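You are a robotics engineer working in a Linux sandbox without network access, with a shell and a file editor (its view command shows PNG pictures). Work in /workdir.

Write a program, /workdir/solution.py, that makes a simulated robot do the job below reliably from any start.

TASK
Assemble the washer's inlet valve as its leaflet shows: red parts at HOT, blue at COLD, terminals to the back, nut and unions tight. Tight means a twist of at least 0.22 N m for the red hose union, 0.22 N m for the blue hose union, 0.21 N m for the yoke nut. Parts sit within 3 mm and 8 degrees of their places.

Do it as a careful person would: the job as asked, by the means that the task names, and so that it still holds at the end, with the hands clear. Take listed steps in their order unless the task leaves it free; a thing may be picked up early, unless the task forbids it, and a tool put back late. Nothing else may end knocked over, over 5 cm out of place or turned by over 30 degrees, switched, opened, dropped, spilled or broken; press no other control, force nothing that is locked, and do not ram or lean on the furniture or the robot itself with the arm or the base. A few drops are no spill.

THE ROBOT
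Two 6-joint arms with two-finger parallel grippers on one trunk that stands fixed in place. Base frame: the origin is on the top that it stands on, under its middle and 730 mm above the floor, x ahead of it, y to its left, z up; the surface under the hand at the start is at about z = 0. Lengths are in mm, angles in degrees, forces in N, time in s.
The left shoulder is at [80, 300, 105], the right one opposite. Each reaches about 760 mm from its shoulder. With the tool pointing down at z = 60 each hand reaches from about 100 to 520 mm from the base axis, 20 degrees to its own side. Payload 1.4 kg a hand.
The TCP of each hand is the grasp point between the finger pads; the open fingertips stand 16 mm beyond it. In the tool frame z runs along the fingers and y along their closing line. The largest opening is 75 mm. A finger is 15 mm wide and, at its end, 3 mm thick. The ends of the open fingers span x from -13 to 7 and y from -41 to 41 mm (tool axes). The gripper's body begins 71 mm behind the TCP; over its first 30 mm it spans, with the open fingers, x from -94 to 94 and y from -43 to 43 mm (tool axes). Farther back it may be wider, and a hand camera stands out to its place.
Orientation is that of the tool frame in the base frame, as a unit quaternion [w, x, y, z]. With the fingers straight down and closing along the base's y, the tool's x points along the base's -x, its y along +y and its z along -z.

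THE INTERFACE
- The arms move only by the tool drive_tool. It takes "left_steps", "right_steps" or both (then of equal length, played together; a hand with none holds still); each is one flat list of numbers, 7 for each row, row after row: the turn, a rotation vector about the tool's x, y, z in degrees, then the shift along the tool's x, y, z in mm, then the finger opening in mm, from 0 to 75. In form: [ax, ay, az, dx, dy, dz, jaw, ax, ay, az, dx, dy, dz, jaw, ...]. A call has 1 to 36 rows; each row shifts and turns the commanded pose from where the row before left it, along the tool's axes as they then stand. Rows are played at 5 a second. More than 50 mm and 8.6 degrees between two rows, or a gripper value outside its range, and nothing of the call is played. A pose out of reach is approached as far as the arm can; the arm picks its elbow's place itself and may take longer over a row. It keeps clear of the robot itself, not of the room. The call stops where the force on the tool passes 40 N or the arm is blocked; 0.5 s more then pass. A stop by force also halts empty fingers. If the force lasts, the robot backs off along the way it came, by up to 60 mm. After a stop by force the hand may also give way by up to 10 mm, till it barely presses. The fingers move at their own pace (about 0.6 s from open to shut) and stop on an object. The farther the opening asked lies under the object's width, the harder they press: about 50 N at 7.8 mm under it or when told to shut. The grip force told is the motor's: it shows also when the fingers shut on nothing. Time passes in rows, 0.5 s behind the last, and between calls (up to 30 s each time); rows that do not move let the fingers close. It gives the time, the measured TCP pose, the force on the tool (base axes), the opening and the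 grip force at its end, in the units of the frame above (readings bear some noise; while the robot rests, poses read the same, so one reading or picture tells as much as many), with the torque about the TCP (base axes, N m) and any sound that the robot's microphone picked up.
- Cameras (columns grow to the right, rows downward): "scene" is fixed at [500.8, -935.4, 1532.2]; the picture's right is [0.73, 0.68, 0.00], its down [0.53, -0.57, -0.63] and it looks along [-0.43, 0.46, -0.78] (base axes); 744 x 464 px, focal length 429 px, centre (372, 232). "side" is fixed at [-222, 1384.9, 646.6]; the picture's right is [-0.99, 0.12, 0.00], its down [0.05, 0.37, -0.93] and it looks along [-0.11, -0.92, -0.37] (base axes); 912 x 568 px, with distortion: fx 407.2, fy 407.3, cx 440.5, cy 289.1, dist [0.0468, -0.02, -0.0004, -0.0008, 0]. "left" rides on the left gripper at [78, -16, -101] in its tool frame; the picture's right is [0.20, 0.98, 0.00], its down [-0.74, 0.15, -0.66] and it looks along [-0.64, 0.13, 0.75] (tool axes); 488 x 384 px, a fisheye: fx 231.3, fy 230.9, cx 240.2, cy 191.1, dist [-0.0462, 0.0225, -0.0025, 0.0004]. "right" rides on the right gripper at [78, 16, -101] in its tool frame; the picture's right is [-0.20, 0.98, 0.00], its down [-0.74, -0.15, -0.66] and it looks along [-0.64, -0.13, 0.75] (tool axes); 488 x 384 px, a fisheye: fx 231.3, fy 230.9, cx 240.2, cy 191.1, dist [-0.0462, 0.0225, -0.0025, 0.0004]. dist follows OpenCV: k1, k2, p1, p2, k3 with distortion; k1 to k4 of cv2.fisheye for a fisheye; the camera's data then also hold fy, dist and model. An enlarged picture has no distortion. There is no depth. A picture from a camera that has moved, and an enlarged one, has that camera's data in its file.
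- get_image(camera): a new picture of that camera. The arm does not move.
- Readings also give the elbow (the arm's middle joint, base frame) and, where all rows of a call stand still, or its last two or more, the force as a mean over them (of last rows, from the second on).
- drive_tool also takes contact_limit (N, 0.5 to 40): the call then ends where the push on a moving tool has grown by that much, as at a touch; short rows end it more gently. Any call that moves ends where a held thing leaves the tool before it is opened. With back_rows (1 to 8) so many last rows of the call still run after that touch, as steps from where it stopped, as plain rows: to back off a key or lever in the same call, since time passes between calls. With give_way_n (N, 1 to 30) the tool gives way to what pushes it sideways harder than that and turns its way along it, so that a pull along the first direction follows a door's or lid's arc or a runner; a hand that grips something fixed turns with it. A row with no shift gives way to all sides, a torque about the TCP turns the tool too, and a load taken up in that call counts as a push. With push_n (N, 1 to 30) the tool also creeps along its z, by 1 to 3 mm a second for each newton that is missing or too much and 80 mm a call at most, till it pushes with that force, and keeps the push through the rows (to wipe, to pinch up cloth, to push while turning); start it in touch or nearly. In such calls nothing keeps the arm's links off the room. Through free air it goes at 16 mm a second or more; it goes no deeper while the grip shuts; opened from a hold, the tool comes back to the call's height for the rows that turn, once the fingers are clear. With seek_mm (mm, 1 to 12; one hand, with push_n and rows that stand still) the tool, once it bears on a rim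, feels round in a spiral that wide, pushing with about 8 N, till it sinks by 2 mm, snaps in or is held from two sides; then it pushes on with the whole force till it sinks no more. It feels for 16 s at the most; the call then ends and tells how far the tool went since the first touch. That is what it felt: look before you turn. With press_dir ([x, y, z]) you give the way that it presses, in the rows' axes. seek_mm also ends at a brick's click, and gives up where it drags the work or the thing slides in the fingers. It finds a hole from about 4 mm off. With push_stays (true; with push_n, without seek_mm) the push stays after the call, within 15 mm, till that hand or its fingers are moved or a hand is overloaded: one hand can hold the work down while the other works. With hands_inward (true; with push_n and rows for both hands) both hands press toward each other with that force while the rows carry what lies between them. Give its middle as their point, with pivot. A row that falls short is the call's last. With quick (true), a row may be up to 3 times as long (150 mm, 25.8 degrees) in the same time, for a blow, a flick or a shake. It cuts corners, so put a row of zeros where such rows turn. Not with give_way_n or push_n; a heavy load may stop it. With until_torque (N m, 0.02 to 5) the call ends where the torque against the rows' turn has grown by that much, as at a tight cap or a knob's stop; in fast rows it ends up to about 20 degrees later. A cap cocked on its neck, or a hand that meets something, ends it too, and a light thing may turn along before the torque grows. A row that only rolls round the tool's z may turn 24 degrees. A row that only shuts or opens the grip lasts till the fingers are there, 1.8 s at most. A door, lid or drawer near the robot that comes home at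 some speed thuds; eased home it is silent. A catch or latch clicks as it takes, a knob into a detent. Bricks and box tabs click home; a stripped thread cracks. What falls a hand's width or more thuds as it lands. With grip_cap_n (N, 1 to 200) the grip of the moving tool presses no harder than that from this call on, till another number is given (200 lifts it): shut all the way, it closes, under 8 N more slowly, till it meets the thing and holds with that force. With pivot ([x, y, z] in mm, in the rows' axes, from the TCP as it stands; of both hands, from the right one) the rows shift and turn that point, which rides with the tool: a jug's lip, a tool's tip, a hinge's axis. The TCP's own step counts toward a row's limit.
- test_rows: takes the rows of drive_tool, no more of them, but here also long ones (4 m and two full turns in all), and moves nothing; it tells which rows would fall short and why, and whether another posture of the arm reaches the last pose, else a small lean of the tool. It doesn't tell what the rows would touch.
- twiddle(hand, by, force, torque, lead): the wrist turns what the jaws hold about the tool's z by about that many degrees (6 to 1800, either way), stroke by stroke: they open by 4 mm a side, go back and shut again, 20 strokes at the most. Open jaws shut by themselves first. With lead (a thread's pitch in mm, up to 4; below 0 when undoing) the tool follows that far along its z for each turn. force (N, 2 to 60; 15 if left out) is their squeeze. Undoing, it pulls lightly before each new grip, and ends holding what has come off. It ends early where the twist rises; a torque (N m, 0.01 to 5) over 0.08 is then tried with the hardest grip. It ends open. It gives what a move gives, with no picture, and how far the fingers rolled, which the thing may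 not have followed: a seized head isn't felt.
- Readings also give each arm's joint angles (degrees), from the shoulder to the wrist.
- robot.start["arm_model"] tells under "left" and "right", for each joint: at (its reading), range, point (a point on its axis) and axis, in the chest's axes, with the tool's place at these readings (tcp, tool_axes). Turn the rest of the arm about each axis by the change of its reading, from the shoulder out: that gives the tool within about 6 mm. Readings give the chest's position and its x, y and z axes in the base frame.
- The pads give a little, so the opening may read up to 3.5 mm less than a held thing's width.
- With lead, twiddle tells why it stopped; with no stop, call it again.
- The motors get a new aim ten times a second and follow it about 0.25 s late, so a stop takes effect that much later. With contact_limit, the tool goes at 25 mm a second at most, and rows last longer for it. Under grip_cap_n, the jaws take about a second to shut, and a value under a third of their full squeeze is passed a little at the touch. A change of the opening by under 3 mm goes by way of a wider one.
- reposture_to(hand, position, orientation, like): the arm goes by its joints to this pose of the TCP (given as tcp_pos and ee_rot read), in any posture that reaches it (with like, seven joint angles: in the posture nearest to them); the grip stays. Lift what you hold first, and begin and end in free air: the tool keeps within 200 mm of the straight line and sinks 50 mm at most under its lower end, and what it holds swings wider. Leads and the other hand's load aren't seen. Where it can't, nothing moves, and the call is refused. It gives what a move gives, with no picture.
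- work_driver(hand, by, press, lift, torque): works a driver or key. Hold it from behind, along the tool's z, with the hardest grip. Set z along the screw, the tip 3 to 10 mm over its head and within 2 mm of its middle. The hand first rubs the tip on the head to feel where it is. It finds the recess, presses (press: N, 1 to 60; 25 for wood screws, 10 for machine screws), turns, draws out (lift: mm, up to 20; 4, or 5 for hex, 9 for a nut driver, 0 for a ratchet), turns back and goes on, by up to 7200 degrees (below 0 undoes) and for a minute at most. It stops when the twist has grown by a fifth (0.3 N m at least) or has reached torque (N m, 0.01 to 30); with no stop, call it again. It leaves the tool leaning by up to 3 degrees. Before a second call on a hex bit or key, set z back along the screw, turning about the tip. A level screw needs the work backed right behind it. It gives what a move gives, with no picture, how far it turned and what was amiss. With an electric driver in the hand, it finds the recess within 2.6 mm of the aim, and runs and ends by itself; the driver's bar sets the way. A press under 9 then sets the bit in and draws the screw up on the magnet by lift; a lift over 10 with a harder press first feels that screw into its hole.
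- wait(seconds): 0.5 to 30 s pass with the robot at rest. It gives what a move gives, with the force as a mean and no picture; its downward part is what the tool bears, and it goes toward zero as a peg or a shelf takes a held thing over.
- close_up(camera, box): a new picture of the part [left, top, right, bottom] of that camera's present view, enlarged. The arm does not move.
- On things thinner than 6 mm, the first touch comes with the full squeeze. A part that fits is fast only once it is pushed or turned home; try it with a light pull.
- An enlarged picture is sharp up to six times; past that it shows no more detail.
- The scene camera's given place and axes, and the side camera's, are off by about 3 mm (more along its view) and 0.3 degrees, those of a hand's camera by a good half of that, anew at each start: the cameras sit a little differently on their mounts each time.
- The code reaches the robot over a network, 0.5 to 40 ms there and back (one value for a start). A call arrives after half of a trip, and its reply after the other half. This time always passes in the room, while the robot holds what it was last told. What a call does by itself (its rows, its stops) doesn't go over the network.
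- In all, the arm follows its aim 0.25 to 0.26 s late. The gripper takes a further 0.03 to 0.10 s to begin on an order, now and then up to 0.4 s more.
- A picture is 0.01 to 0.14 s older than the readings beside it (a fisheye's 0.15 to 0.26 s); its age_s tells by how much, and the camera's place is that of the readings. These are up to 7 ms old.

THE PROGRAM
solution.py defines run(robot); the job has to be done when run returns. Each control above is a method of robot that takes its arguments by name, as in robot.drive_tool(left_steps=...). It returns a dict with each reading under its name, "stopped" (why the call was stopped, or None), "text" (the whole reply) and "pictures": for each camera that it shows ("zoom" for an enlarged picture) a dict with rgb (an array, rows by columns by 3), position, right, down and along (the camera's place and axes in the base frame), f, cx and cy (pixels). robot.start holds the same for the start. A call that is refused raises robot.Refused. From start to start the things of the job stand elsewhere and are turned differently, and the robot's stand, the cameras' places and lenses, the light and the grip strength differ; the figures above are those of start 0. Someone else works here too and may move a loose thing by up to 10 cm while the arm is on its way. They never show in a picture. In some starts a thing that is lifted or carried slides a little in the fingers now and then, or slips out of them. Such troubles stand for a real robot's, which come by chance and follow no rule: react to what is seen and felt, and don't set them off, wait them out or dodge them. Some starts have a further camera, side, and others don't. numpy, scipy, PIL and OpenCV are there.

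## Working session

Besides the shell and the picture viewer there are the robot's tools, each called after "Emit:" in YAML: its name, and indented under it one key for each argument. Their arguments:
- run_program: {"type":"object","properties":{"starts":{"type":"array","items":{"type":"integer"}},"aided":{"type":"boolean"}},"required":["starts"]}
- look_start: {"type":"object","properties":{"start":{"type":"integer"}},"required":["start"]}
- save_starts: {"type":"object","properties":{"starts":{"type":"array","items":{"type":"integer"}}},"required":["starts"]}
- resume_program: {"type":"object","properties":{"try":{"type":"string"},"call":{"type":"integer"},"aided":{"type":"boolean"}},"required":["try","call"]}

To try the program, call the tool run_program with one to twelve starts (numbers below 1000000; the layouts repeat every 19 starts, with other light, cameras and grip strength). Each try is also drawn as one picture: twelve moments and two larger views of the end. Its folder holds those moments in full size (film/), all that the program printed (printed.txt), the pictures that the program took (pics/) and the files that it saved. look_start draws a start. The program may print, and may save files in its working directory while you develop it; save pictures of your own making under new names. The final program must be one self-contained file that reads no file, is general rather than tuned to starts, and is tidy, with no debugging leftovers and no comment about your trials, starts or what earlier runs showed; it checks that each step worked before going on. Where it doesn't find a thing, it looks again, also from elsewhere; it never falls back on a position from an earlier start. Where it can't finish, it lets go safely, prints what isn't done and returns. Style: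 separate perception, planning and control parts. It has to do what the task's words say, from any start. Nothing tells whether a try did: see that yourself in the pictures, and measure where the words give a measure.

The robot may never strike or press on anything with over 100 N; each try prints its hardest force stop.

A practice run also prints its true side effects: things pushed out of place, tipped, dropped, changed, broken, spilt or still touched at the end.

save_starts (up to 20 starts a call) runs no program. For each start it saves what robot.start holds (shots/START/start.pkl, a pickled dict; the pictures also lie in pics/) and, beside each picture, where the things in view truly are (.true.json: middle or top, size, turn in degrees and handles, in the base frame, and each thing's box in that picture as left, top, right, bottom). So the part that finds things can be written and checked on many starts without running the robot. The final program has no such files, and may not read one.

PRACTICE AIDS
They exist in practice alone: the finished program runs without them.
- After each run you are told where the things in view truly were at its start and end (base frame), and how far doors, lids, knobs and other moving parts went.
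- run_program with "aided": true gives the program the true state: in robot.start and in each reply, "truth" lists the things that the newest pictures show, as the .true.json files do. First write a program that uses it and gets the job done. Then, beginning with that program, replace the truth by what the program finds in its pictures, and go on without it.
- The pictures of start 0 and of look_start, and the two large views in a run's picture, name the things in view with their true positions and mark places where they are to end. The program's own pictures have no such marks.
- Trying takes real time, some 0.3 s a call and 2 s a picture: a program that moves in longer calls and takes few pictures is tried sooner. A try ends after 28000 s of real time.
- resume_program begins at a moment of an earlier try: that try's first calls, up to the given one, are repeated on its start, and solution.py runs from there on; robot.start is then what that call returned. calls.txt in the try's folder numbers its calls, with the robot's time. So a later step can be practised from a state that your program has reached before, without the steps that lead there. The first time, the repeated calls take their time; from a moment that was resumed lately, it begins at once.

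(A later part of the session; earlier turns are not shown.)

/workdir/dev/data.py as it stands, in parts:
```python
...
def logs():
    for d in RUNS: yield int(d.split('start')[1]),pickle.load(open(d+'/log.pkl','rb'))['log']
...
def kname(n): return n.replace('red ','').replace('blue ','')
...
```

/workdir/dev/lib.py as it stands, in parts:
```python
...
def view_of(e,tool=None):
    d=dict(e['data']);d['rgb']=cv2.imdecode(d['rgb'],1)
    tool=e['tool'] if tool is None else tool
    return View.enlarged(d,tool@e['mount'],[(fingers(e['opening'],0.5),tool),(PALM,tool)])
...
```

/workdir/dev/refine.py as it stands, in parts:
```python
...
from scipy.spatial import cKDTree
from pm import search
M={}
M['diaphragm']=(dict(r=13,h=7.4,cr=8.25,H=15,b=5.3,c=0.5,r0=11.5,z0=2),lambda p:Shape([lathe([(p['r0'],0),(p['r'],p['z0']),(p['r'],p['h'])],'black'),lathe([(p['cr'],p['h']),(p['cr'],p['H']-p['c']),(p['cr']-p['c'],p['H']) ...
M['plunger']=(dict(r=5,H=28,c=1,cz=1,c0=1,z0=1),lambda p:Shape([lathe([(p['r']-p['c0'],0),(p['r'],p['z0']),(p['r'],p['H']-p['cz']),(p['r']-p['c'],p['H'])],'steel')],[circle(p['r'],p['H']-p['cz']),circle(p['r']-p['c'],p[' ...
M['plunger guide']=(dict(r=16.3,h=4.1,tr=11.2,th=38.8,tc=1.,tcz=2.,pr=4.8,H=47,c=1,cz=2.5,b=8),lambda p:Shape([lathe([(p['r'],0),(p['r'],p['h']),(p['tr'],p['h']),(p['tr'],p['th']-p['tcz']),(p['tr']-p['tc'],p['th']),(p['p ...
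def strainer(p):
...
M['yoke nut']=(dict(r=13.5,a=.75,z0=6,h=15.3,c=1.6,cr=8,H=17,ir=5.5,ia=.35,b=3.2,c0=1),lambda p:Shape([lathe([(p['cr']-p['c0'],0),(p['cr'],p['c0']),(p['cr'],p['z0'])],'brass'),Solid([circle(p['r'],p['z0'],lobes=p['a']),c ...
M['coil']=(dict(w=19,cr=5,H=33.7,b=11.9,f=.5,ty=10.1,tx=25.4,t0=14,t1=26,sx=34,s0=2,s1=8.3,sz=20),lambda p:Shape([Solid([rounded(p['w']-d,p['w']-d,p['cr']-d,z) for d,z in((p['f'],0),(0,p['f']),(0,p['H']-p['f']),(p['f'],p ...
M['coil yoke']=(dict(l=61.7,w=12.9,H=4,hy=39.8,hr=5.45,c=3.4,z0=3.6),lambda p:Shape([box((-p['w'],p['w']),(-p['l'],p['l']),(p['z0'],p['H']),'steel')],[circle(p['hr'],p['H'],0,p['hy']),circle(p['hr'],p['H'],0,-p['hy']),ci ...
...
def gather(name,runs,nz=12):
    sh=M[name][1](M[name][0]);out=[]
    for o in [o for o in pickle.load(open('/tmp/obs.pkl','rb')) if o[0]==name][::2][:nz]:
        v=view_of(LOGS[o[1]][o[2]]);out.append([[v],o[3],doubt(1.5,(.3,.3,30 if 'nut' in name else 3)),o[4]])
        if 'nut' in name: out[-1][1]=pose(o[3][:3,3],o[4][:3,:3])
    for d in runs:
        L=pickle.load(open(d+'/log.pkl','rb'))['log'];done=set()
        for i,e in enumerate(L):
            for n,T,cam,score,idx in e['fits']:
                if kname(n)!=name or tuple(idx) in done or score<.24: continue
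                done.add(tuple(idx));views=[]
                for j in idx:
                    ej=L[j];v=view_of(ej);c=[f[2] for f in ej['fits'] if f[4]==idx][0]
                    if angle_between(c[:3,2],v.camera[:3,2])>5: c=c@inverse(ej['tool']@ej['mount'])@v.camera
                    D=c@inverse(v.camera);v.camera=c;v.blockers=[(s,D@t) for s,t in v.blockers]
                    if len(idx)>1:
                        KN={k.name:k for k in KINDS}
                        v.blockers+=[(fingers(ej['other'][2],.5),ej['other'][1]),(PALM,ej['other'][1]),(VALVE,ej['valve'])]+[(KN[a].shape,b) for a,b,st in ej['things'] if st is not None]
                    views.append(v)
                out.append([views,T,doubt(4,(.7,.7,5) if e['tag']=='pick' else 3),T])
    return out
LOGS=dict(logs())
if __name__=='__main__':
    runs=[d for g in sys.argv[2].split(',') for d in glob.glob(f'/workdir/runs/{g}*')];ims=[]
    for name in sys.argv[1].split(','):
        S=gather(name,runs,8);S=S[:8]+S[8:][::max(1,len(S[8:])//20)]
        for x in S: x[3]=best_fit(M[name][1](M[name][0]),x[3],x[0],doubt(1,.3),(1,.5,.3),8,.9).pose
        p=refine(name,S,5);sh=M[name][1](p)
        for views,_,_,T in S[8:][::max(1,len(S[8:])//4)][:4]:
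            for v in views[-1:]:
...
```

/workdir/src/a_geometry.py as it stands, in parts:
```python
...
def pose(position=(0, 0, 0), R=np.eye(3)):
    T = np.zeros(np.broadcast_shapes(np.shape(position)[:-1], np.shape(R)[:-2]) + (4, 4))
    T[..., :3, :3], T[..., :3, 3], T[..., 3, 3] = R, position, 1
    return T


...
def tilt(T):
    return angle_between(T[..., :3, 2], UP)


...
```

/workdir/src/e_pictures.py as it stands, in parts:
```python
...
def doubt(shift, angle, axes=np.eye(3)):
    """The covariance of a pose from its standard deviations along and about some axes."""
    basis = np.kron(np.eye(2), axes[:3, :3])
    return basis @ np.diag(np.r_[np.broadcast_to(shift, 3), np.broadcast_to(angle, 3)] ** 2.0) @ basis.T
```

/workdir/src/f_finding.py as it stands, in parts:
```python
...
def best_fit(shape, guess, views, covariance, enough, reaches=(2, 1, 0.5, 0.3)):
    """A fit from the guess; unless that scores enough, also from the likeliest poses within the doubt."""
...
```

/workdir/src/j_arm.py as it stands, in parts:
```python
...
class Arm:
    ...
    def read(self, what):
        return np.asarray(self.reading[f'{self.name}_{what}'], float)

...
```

View /tmp/m.png

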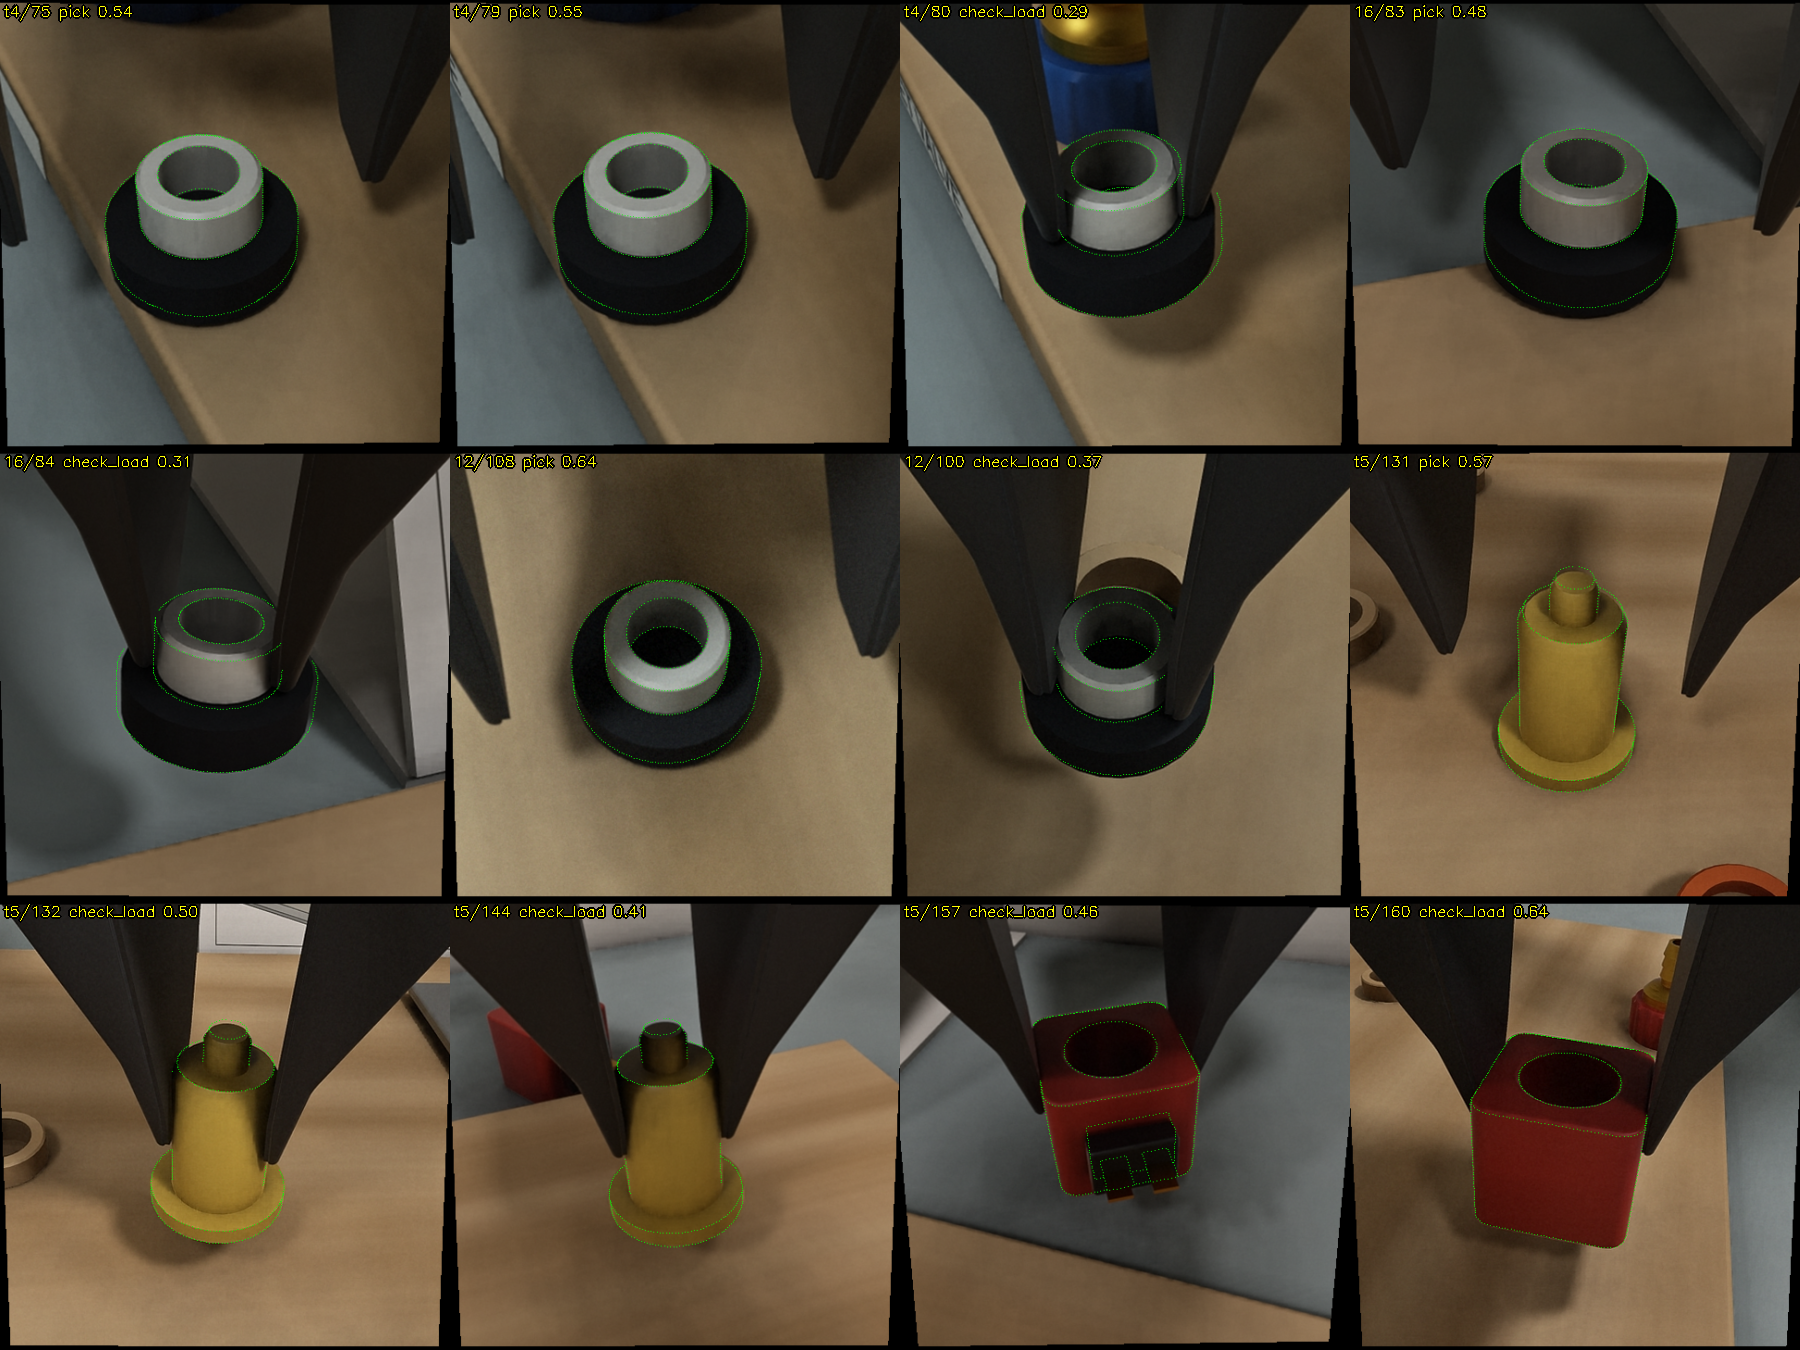

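```bash
cd /workdir/dev; export OMP_NUM_THREADS=1 OPENBLAS_NUM_THREADS=1; cat data.py; python3 - <<'E'
import re
s=open('refine.py').read()
s=s.replace("from pm import search\n","")
s=s.replace("'white'","'grey'").replace("'brass'","'yellow'")
s=s.replace("dict(r=13,h=7.4,cr=8.25,H=15,b=5.3,c=0.5,r0=11.5,z0=2)","dict(r=13,h=8,cr=8.2,H=15.9,b=5.3,c=0.6,r0=12.4,z0=.6)")
s=s.replace("dict(w=19,cr=5,H=33.7,b=11.9,f=.5,ty=10.1,tx=25.4,t0=14,t1=26,sx=34,s0=2,s1=8.3,sz=20)","dict(w=19,cr=5,H=34,b=11.9,f=.5,ty=10.1,tx=25.4,t0=9,t1=24,sx=34,s0=2,s1=8.3,sz=16.5)")
s=s.replace("""    for o in [o for o in pickle.load(open('/tmp/obs.pkl','rb')) if o[0]==name][::2][:nz]:
        v=view_of(LOGS[o[1]][o[2]]);out.append([[v],o[3],doubt(1.5,(.3,.3,30 if 'nut' in name else 3)),o[4]])
        if 'nut' in name: out[-1][1]=pose(o[3][:3,3],o[4][:3,:3])
""","")
s=s.replace("doubt(4,(.7,.7,5) if e['tag']=='pick' else 3)","doubt(4,(.7,.7,5) if e['tag'] in('pick','confirm','examine') else 3)")
s=s.replace("if kname(n)!=name or tuple(idx) in done or score<.24: continue","if kname(n)!=name or tuple(idx) in done or score<.24 or tilt(T)>8 or e['tag']=='examine' and score<.6: continue")
s=s.replace("""S=gather(name,runs,8);S=S[:8]+S[8:][::max(1,len(S[8:])//20)]
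        for x in S: x[3]=best_fit(M[name][1](M[name][0]),x[3],x[0],doubt(1,.3),(1,.5,.3),8,.9).pose""","""S=gather(name,runs,8);S=S[::max(1,len(S)//30)]
        for x in S: x[3]=best_fit(M[name][1](M[name][0]),x[3],x[0],doubt(1,.3),.7,(1,.5,.3)).pose""")
s=s.replace("S[8:][::max(1,len(S[8:])//4)][:4]","S[::max(1,len(S)//4)][:4]").replace("LOGS=dict(logs())\n","")
open('refine.py','w').write(s)
E
rm -f /tmp/m.png; time python3 refine.py 'diaphragm,plunger,plunger guide,coil' 025
```

```text
from lib import *
RUNS=sorted(glob.glob('/workdir/runs/02[123]_start*'),key=lambda d:int(d.split('start')[1]))
def logs():
    for d in RUNS: yield int(d.split('start')[1]),pickle.load(open(d+'/log.pkl','rb'))['log']
def world(e):
    vx,vy=e['valve'][:2,3];c=[372+50*round((vx-369)/50),20+50*round((vy-20)/50)]
    return e['valve']@inverse(pose([c[0]-3.,c[1],VALVE_TOP]))
def kname(n): return n.replace('red ','').replace('blue ','')
def tpose(t):
    k=t['name'];R=turn('z',t['yaw']+90) if 'coil' in k else turn('z',t['yaw']+30)
    c=np.array(t['centre'],float)-(R@[7.5,0,0] if k.endswith('coil') else 0);c[2]=t['foot_top_z'][0]
    return pose(c,R)
def zooms():
    return [(s,i,e) for s,L in logs() for i,e in enumerate(L) if e['tag']=='zoom']
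diaphragm 0 31 score [0.53 0.61 0.74 0.88]
diaphragm 1 31 score [0.56 0.63 0.81 0.9 ]
diaphragm 2 31 score [0.58 0.62 0.8  0.9 ]
diaphragm 3 31 score [0.59 0.63 0.8  0.9 ]
diaphragm 4 31 score [0.59 0.62 0.8  0.91]
   r=12.88(0.04), h=7.91(0.14), cr=8.24(0.02), H=15.49(0.13), b=5.27(0.02), c=0.66(0.06), r0=12.64(0.10), z0=0.56(0.17)
plunger 0 35 score [0.31 0.61 0.72 0.82]
plunger 1 35 score [0.17 0.59 0.7  0.77]
plunger 2 35 score [0.22 0.6  0.7  0.77]
plunger 3 35 score [0.25 0.61 0.71 0.79]
plunger 4 35 score [0.27 0.61 0.72 0.8 ]
   r=4.95(0.03), H=28.11(0.16), c=0.93(0.04), cz=1.14(0.07), c0=1.04(0.47), z0=0.75(0.22)
plunger guide 0 23 score [0.42 0.5  0.54 0.64]
plunger guide 1 23 score [0.54 0.57 0.65 0.71]
plunger guide 2 23 score [0.58 0.6  0.7  0.76]
plunger guide 3 23 score [0.58 0.64 0.72 0.8 ]
plunger guide 4 23 score [0.58 0.65 0.72 0.81]
   r=16.48(0.03), h=3.99(0.07), tr=11.36(0.03), th=38.28(0.09), tc=1.40(0.04), tcz=2.33(0.15), pr=4.96(0.05), H=45.80(0.10), c=0.97(0.06), cz=1.81(0.25), b=8.00(0.60)
coil 0 26 score [0.47 0.63 0.72 0.83]
coil 1 26 score [0.54 0.66 0.76 0.85]
coil 2 26 score [0.56 0.66 0.76 0.85]
coil 3 26 score [0.56 0.66 0.76 0.85]
coil 4 26 score [0.56 0.66 0.76 0.85]
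   w=18.98(0.02), cr=5.12(0.05), H=33.94(0.04), b=11.93(0.03), f=0.41(0.03), ty=10.62(0.07), tx=25.62(0.09), t0=8.09(0.26), t1=23.86(0.14), sx=33.99(0.11), s0=2.46(0.09), s1=8.52(0.09), sz=15.84(0.14)
real	0m42.686s
user	0m42.871s
sys	0m0.761s
```

View /tmp/m.png

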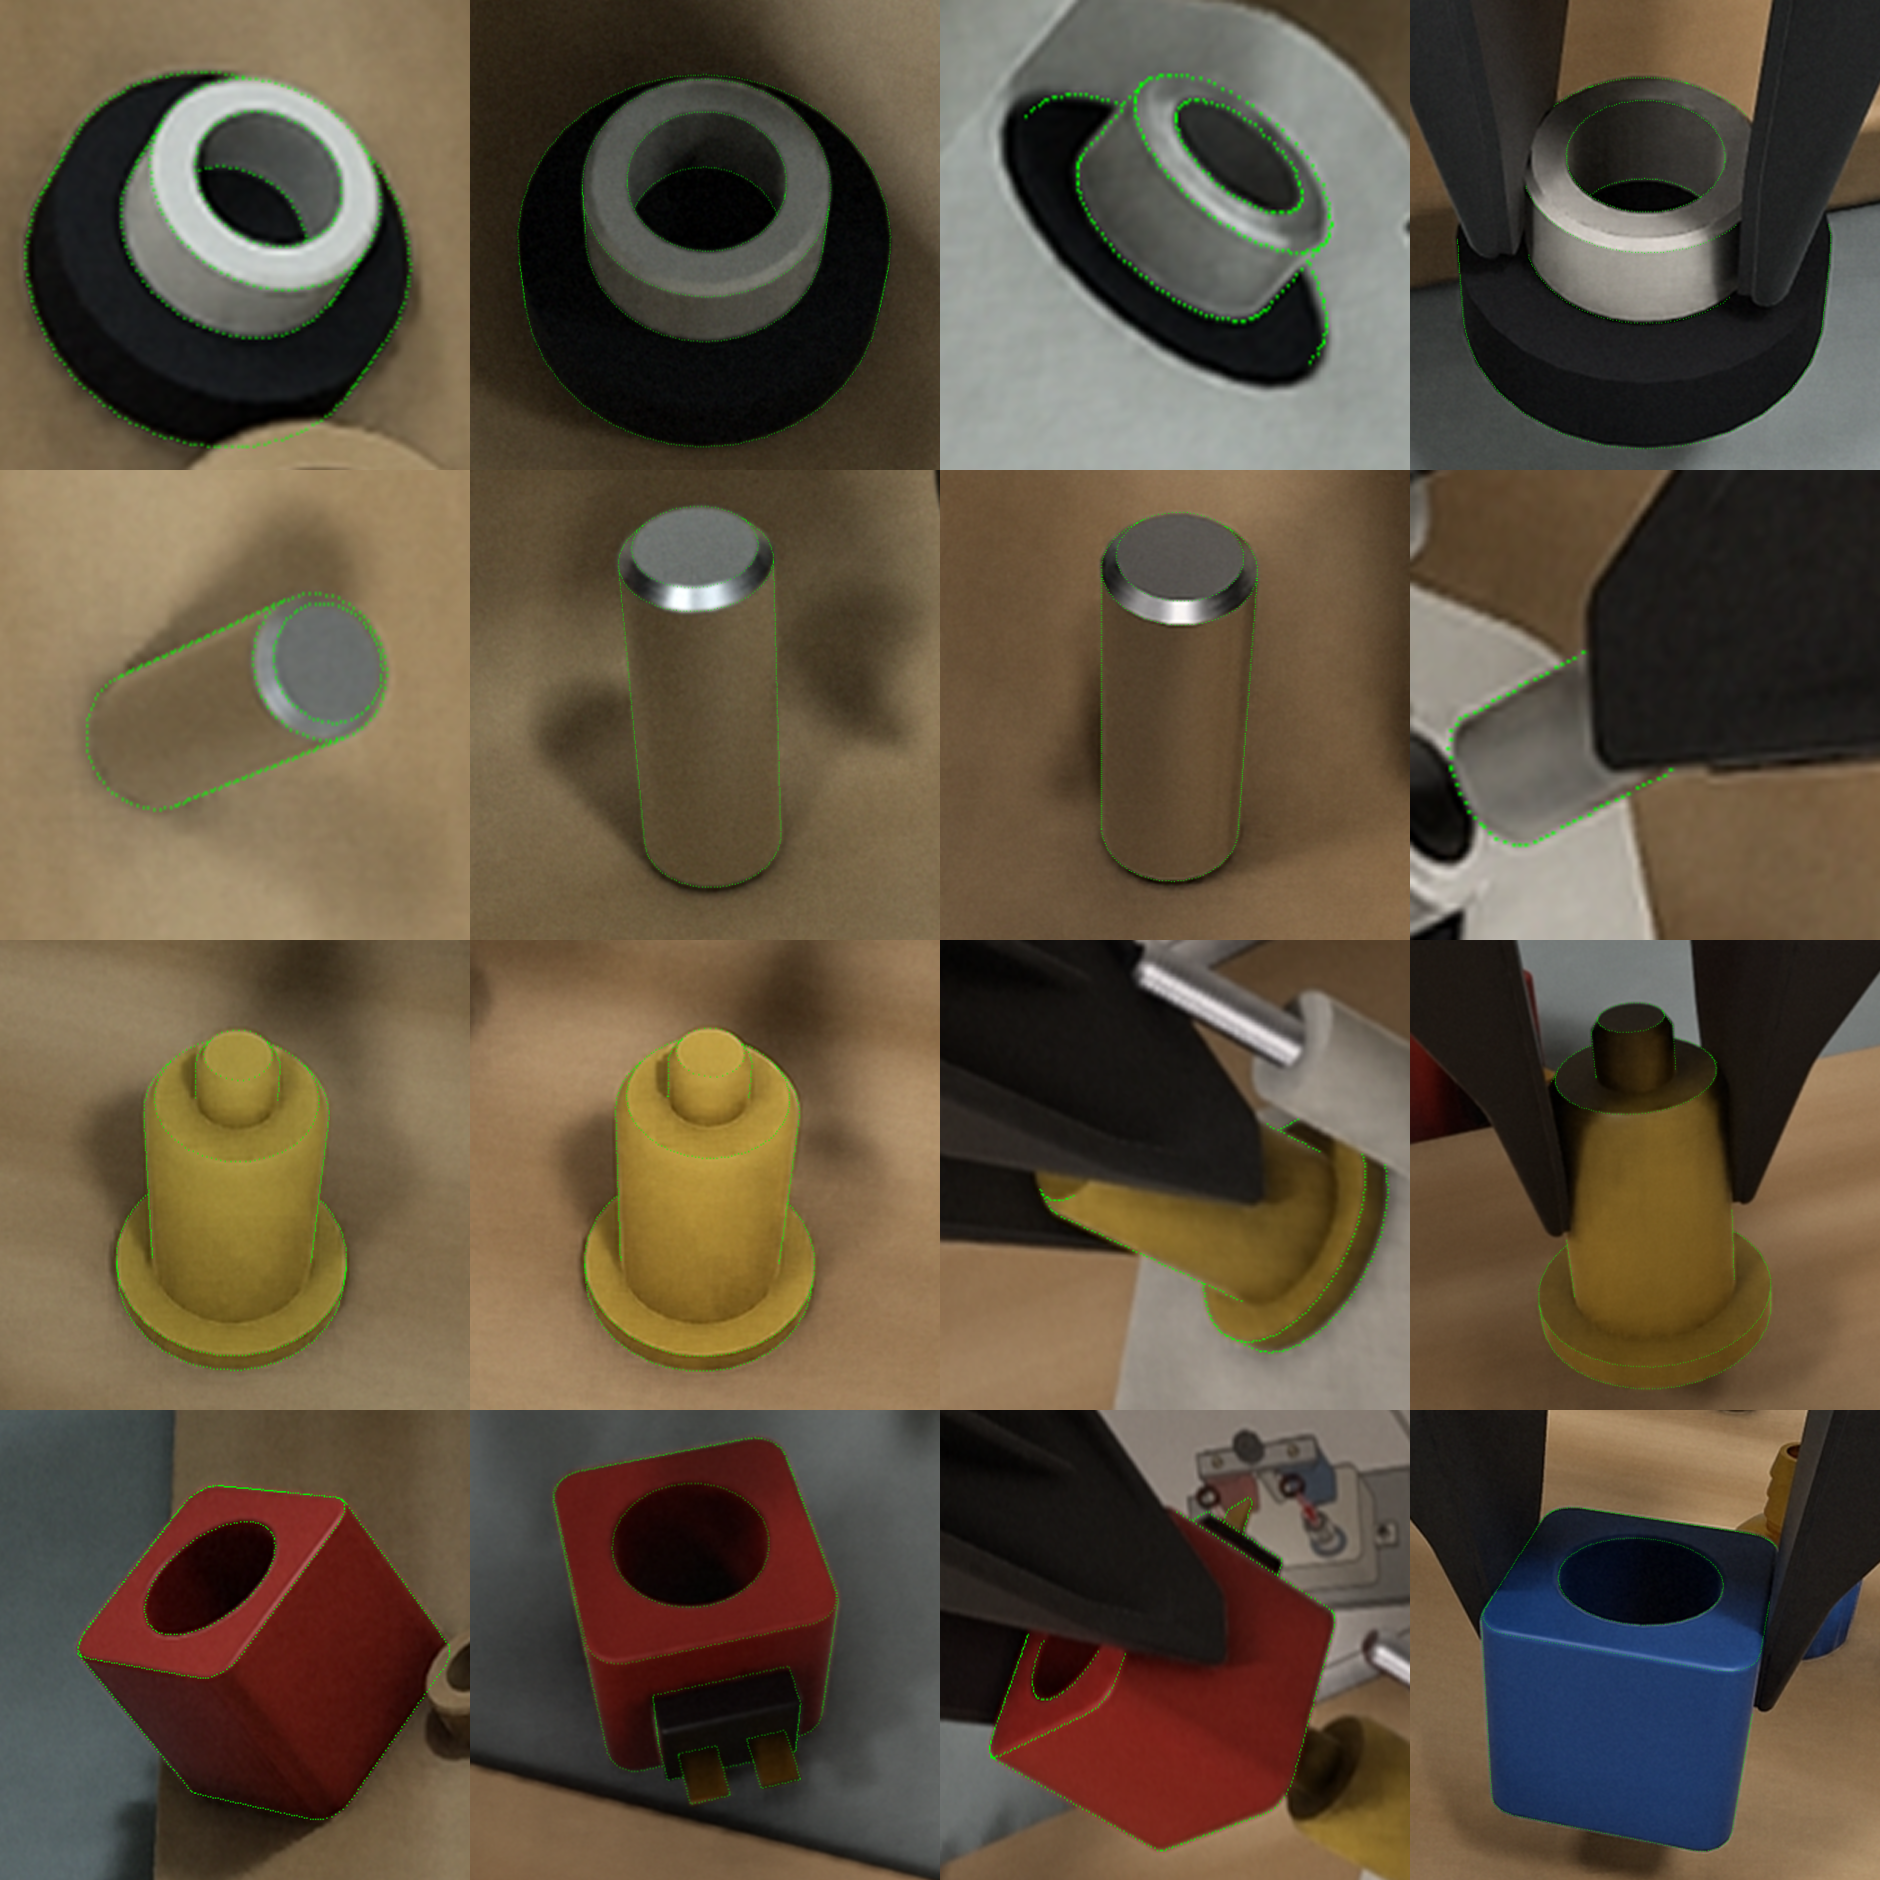

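```bash
cd /workdir/dev; cat det.py; cat w5.py; cat ed.py; ls -la /tmp/*.pkl; grep -n "47\|35\|-27\|-22" ../src/d_catalogue.py | cut -c1-140
```

```text
from data import *
KN={k.name:k for k in KINDS}
MAIN={k:max(set(k.shape.skin[2]),key=list(k.shape.skin[2]).count) for k in KINDS}
def candidates(v,P,bench,kinds=KINDS):
    c=Clues(v,P,[(BOARD,bench.board),(VALVE,bench.valve)]);out=[]
    for k in kinds:
        if c.painted_area(MAIN[k],P,k.shape.radius+10)<0.15*k.shape.radius**2: continue
        f=find_kind(c,k,P,8+.7*k.shape.radius,bench.ground)
        if f: out.append((f.evidence,k.name,f.score,f.likeness,f.pose))
    return sorted(out,key=lambda o:-o[0])
if __name__=='__main__':
    Z=pickle.load(open('/tmp/Z.pkl','rb'));G=pickle.load(open('/tmp/G.pkl','rb'));res=[];part=int(sys.argv[1]);rng=np.random.default_rng(0)
    for n,T,sc in G[part::2]:
        s,i,e=Z[n];t=e['thing'];k=KN[t['name']];v=view_of(e);P=apply(T,k.shape.middle)+rng.normal(0,3,3);b=Bench(e['valve'])
        t0=time.time();out=candidates(v,P,b);res.append((n,T,out,time.time()-t0))
    pickle.dump(res,open(f'/tmp/res{part}.pkl','wb'))
from det import *
Z=pickle.load(open('/tmp/Z.pkl','rb'));res=sum([pickle.load(open(f'/tmp/res{p}.pkl','rb')) for p in(0,1)],[])
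import collections;S=collections.defaultdict(list);N=collections.defaultdict(list);bad=0
for n,T,out,dt in res:
    s,i,e=Z[n];t=e['thing'];k=KN[t['name']]
    others=[(x['thing']['name'],apply(world(x),x['thing']['centre'])) for s2,_,x in Z if s2==s and x is not e]
    out=[o for o in out if not any(o[1]==nm and norm(apply(o[4],KN[nm].shape.middle)-P)<14 for nm,P in others)]
    for o in out: (S if o[1]==t['name'] else N)[kname(o[1])].append([o[0],o[2],o[3]])
    mine=[o for o in out if o[1]==t['name']]
    out=[o for o in out if o[2]>.33 and o[3]>.65 and (o[1]!='coil yoke' or o[2]>.5)]
    good=out and out[0][1]==t['name'] and norm(apply(out[0][4],k.shape.middle)-apply(T,k.shape.middle))<7 and (angle_between(out[0][4][:3,2],T[:3,2])<12) and (k.period<360 or abs(difference(out[0][4],T)[5])<10)
    if not good and bad<25: bad+=1;print(n,s,t['name'],t['tilt'],[(o[1],round(o[0]),round(float(o[2]),2),round(float(o[3]),2),round(tilt(o[4])),round(norm(o[4][:3,3]-T[:3,3]))) for o in out[:1]+mine])
for k in S: print(f'{k:14} pos',*np.percentile(S[k],[0,10,50],axis=0).T,'neg',*(np.percentile(N[k],[50,90,100],axis=0).T if N[k] else ''))
print(np.percentile([r[3] for r in res],[50,90,100]))
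def edit(p,*pairs):
    p='/workdir/'+p;s=open(p).read()
    for a,b in pairs:
        assert s.count(a)>=1,(p,a)
        s=s.replace(a,b)
    open(p,'w').write(s)
def cut(p,a,b,new):
    p='/workdir/'+p;s=open(p).read();i=s.index(a);j=s.index(b,i+1) if b else len(s)
    open(p,'w').write(s[:i]+new+s[j:])
-rw-r--r-- 1 agent agent    53067 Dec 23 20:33 /tmp/G.pkl
-rw-r--r-- 1 agent agent 91988590 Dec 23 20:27 /tmp/Z.pkl
-rw-r--r-- 1 agent agent   564086 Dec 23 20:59 /tmp/c0.pkl
-rw-r--r-- 1 agent agent   538581 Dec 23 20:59 /tmp/c1.pkl
-rw-r--r-- 1 agent agent    32229 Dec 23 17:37 /tmp/cal8.pkl
-rw-r--r-- 1 agent agent    99393 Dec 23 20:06 /tmp/obs.pkl
-rw-r--r-- 1 agent agent  3438282 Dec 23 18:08 /tmp/obs5.pkl
-rw-r--r-- 1 agent agent 51202981 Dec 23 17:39 /tmp/pfit.pkl
-rw-r--r-- 1 agent agent   185839 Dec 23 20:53 /tmp/res0.pkl
-rw-r--r-- 1 agent agent   180686 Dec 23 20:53 /tmp/res1.pkl
-rw-r--r-- 1 agent agent 30668252 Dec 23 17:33 /tmp/vfit.pkl
-rw-r--r-- 1 agent agent 30664256 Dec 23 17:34 /tmp/vfit2.pkl
-rw-r--r-- 1 agent agent      428 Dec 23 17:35 /tmp/vp.pkl
-rw-r--r-- 1 agent agent      438 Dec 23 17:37 /tmp/vp2.pkl
6:VALVE_TOP, BOARD_TOP, REST_TOP = 47, 12, 20
11:    [box((-56, 56), (-77.9, 77.9), (-25.4, 0.1), corner=9.9), box((-74.2, 74.2), (-114.4, 114.4), (-27.45, -26.85)),
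19:BOARD = Shape([box((-205, 125), (-440, 440), (-47, -35))], [rounded(165, 440, 0, -35, x=-40)])
20:RESTS = Shape([box((-159, -121), (y - 3.5, y + 3.5), (-35, -27)) for y in (55, 96)]
21:              + [lathe([(r - 4, -35), (r, -35), (r, z), (r - 4, z)], x=x, y=side * y, hollow=True) for side in (1, -1)
22:                 for x, y, r, z in ((59, 250, 10.5, -27), (-37, 281, 13.5, -27), (-130, 190, 11, -27), (-130, 190, 7, -22))])
62:                 [Hold(8.6, 15, 16.5, lean=35), Hold(1, 12, 25.8)], (0, 122, 180))
66:             [lathe([(16.3, 0), (16.3, 4.1), (11.2, 4.1), (11.2, 36.8), (10.2, 38.8), (4.8, 38.8), (4.8, 44.4), (3.8, 47)], 'yellow')],
67:             [circle(16.3, 0), circle(8, 0), circle(16.3, 4.1), circle(10.2, 38.8), circle(3.8, 47)], [Hold(18, 36, 22.4)], (0, 98))
74:           [circle(5.55, 17.1, lobes=0.35), circle(3.2, 17.1)], [Hold(6, 16, 25.6)], (0, 55, 90, 180), period=60)
78:                [circle(8.15, z) for z in (5.25, 13.8, 22.35)] + [circle(7.7, 31)], [Hold(20, 30, 17)], (0, 90, 180))
```

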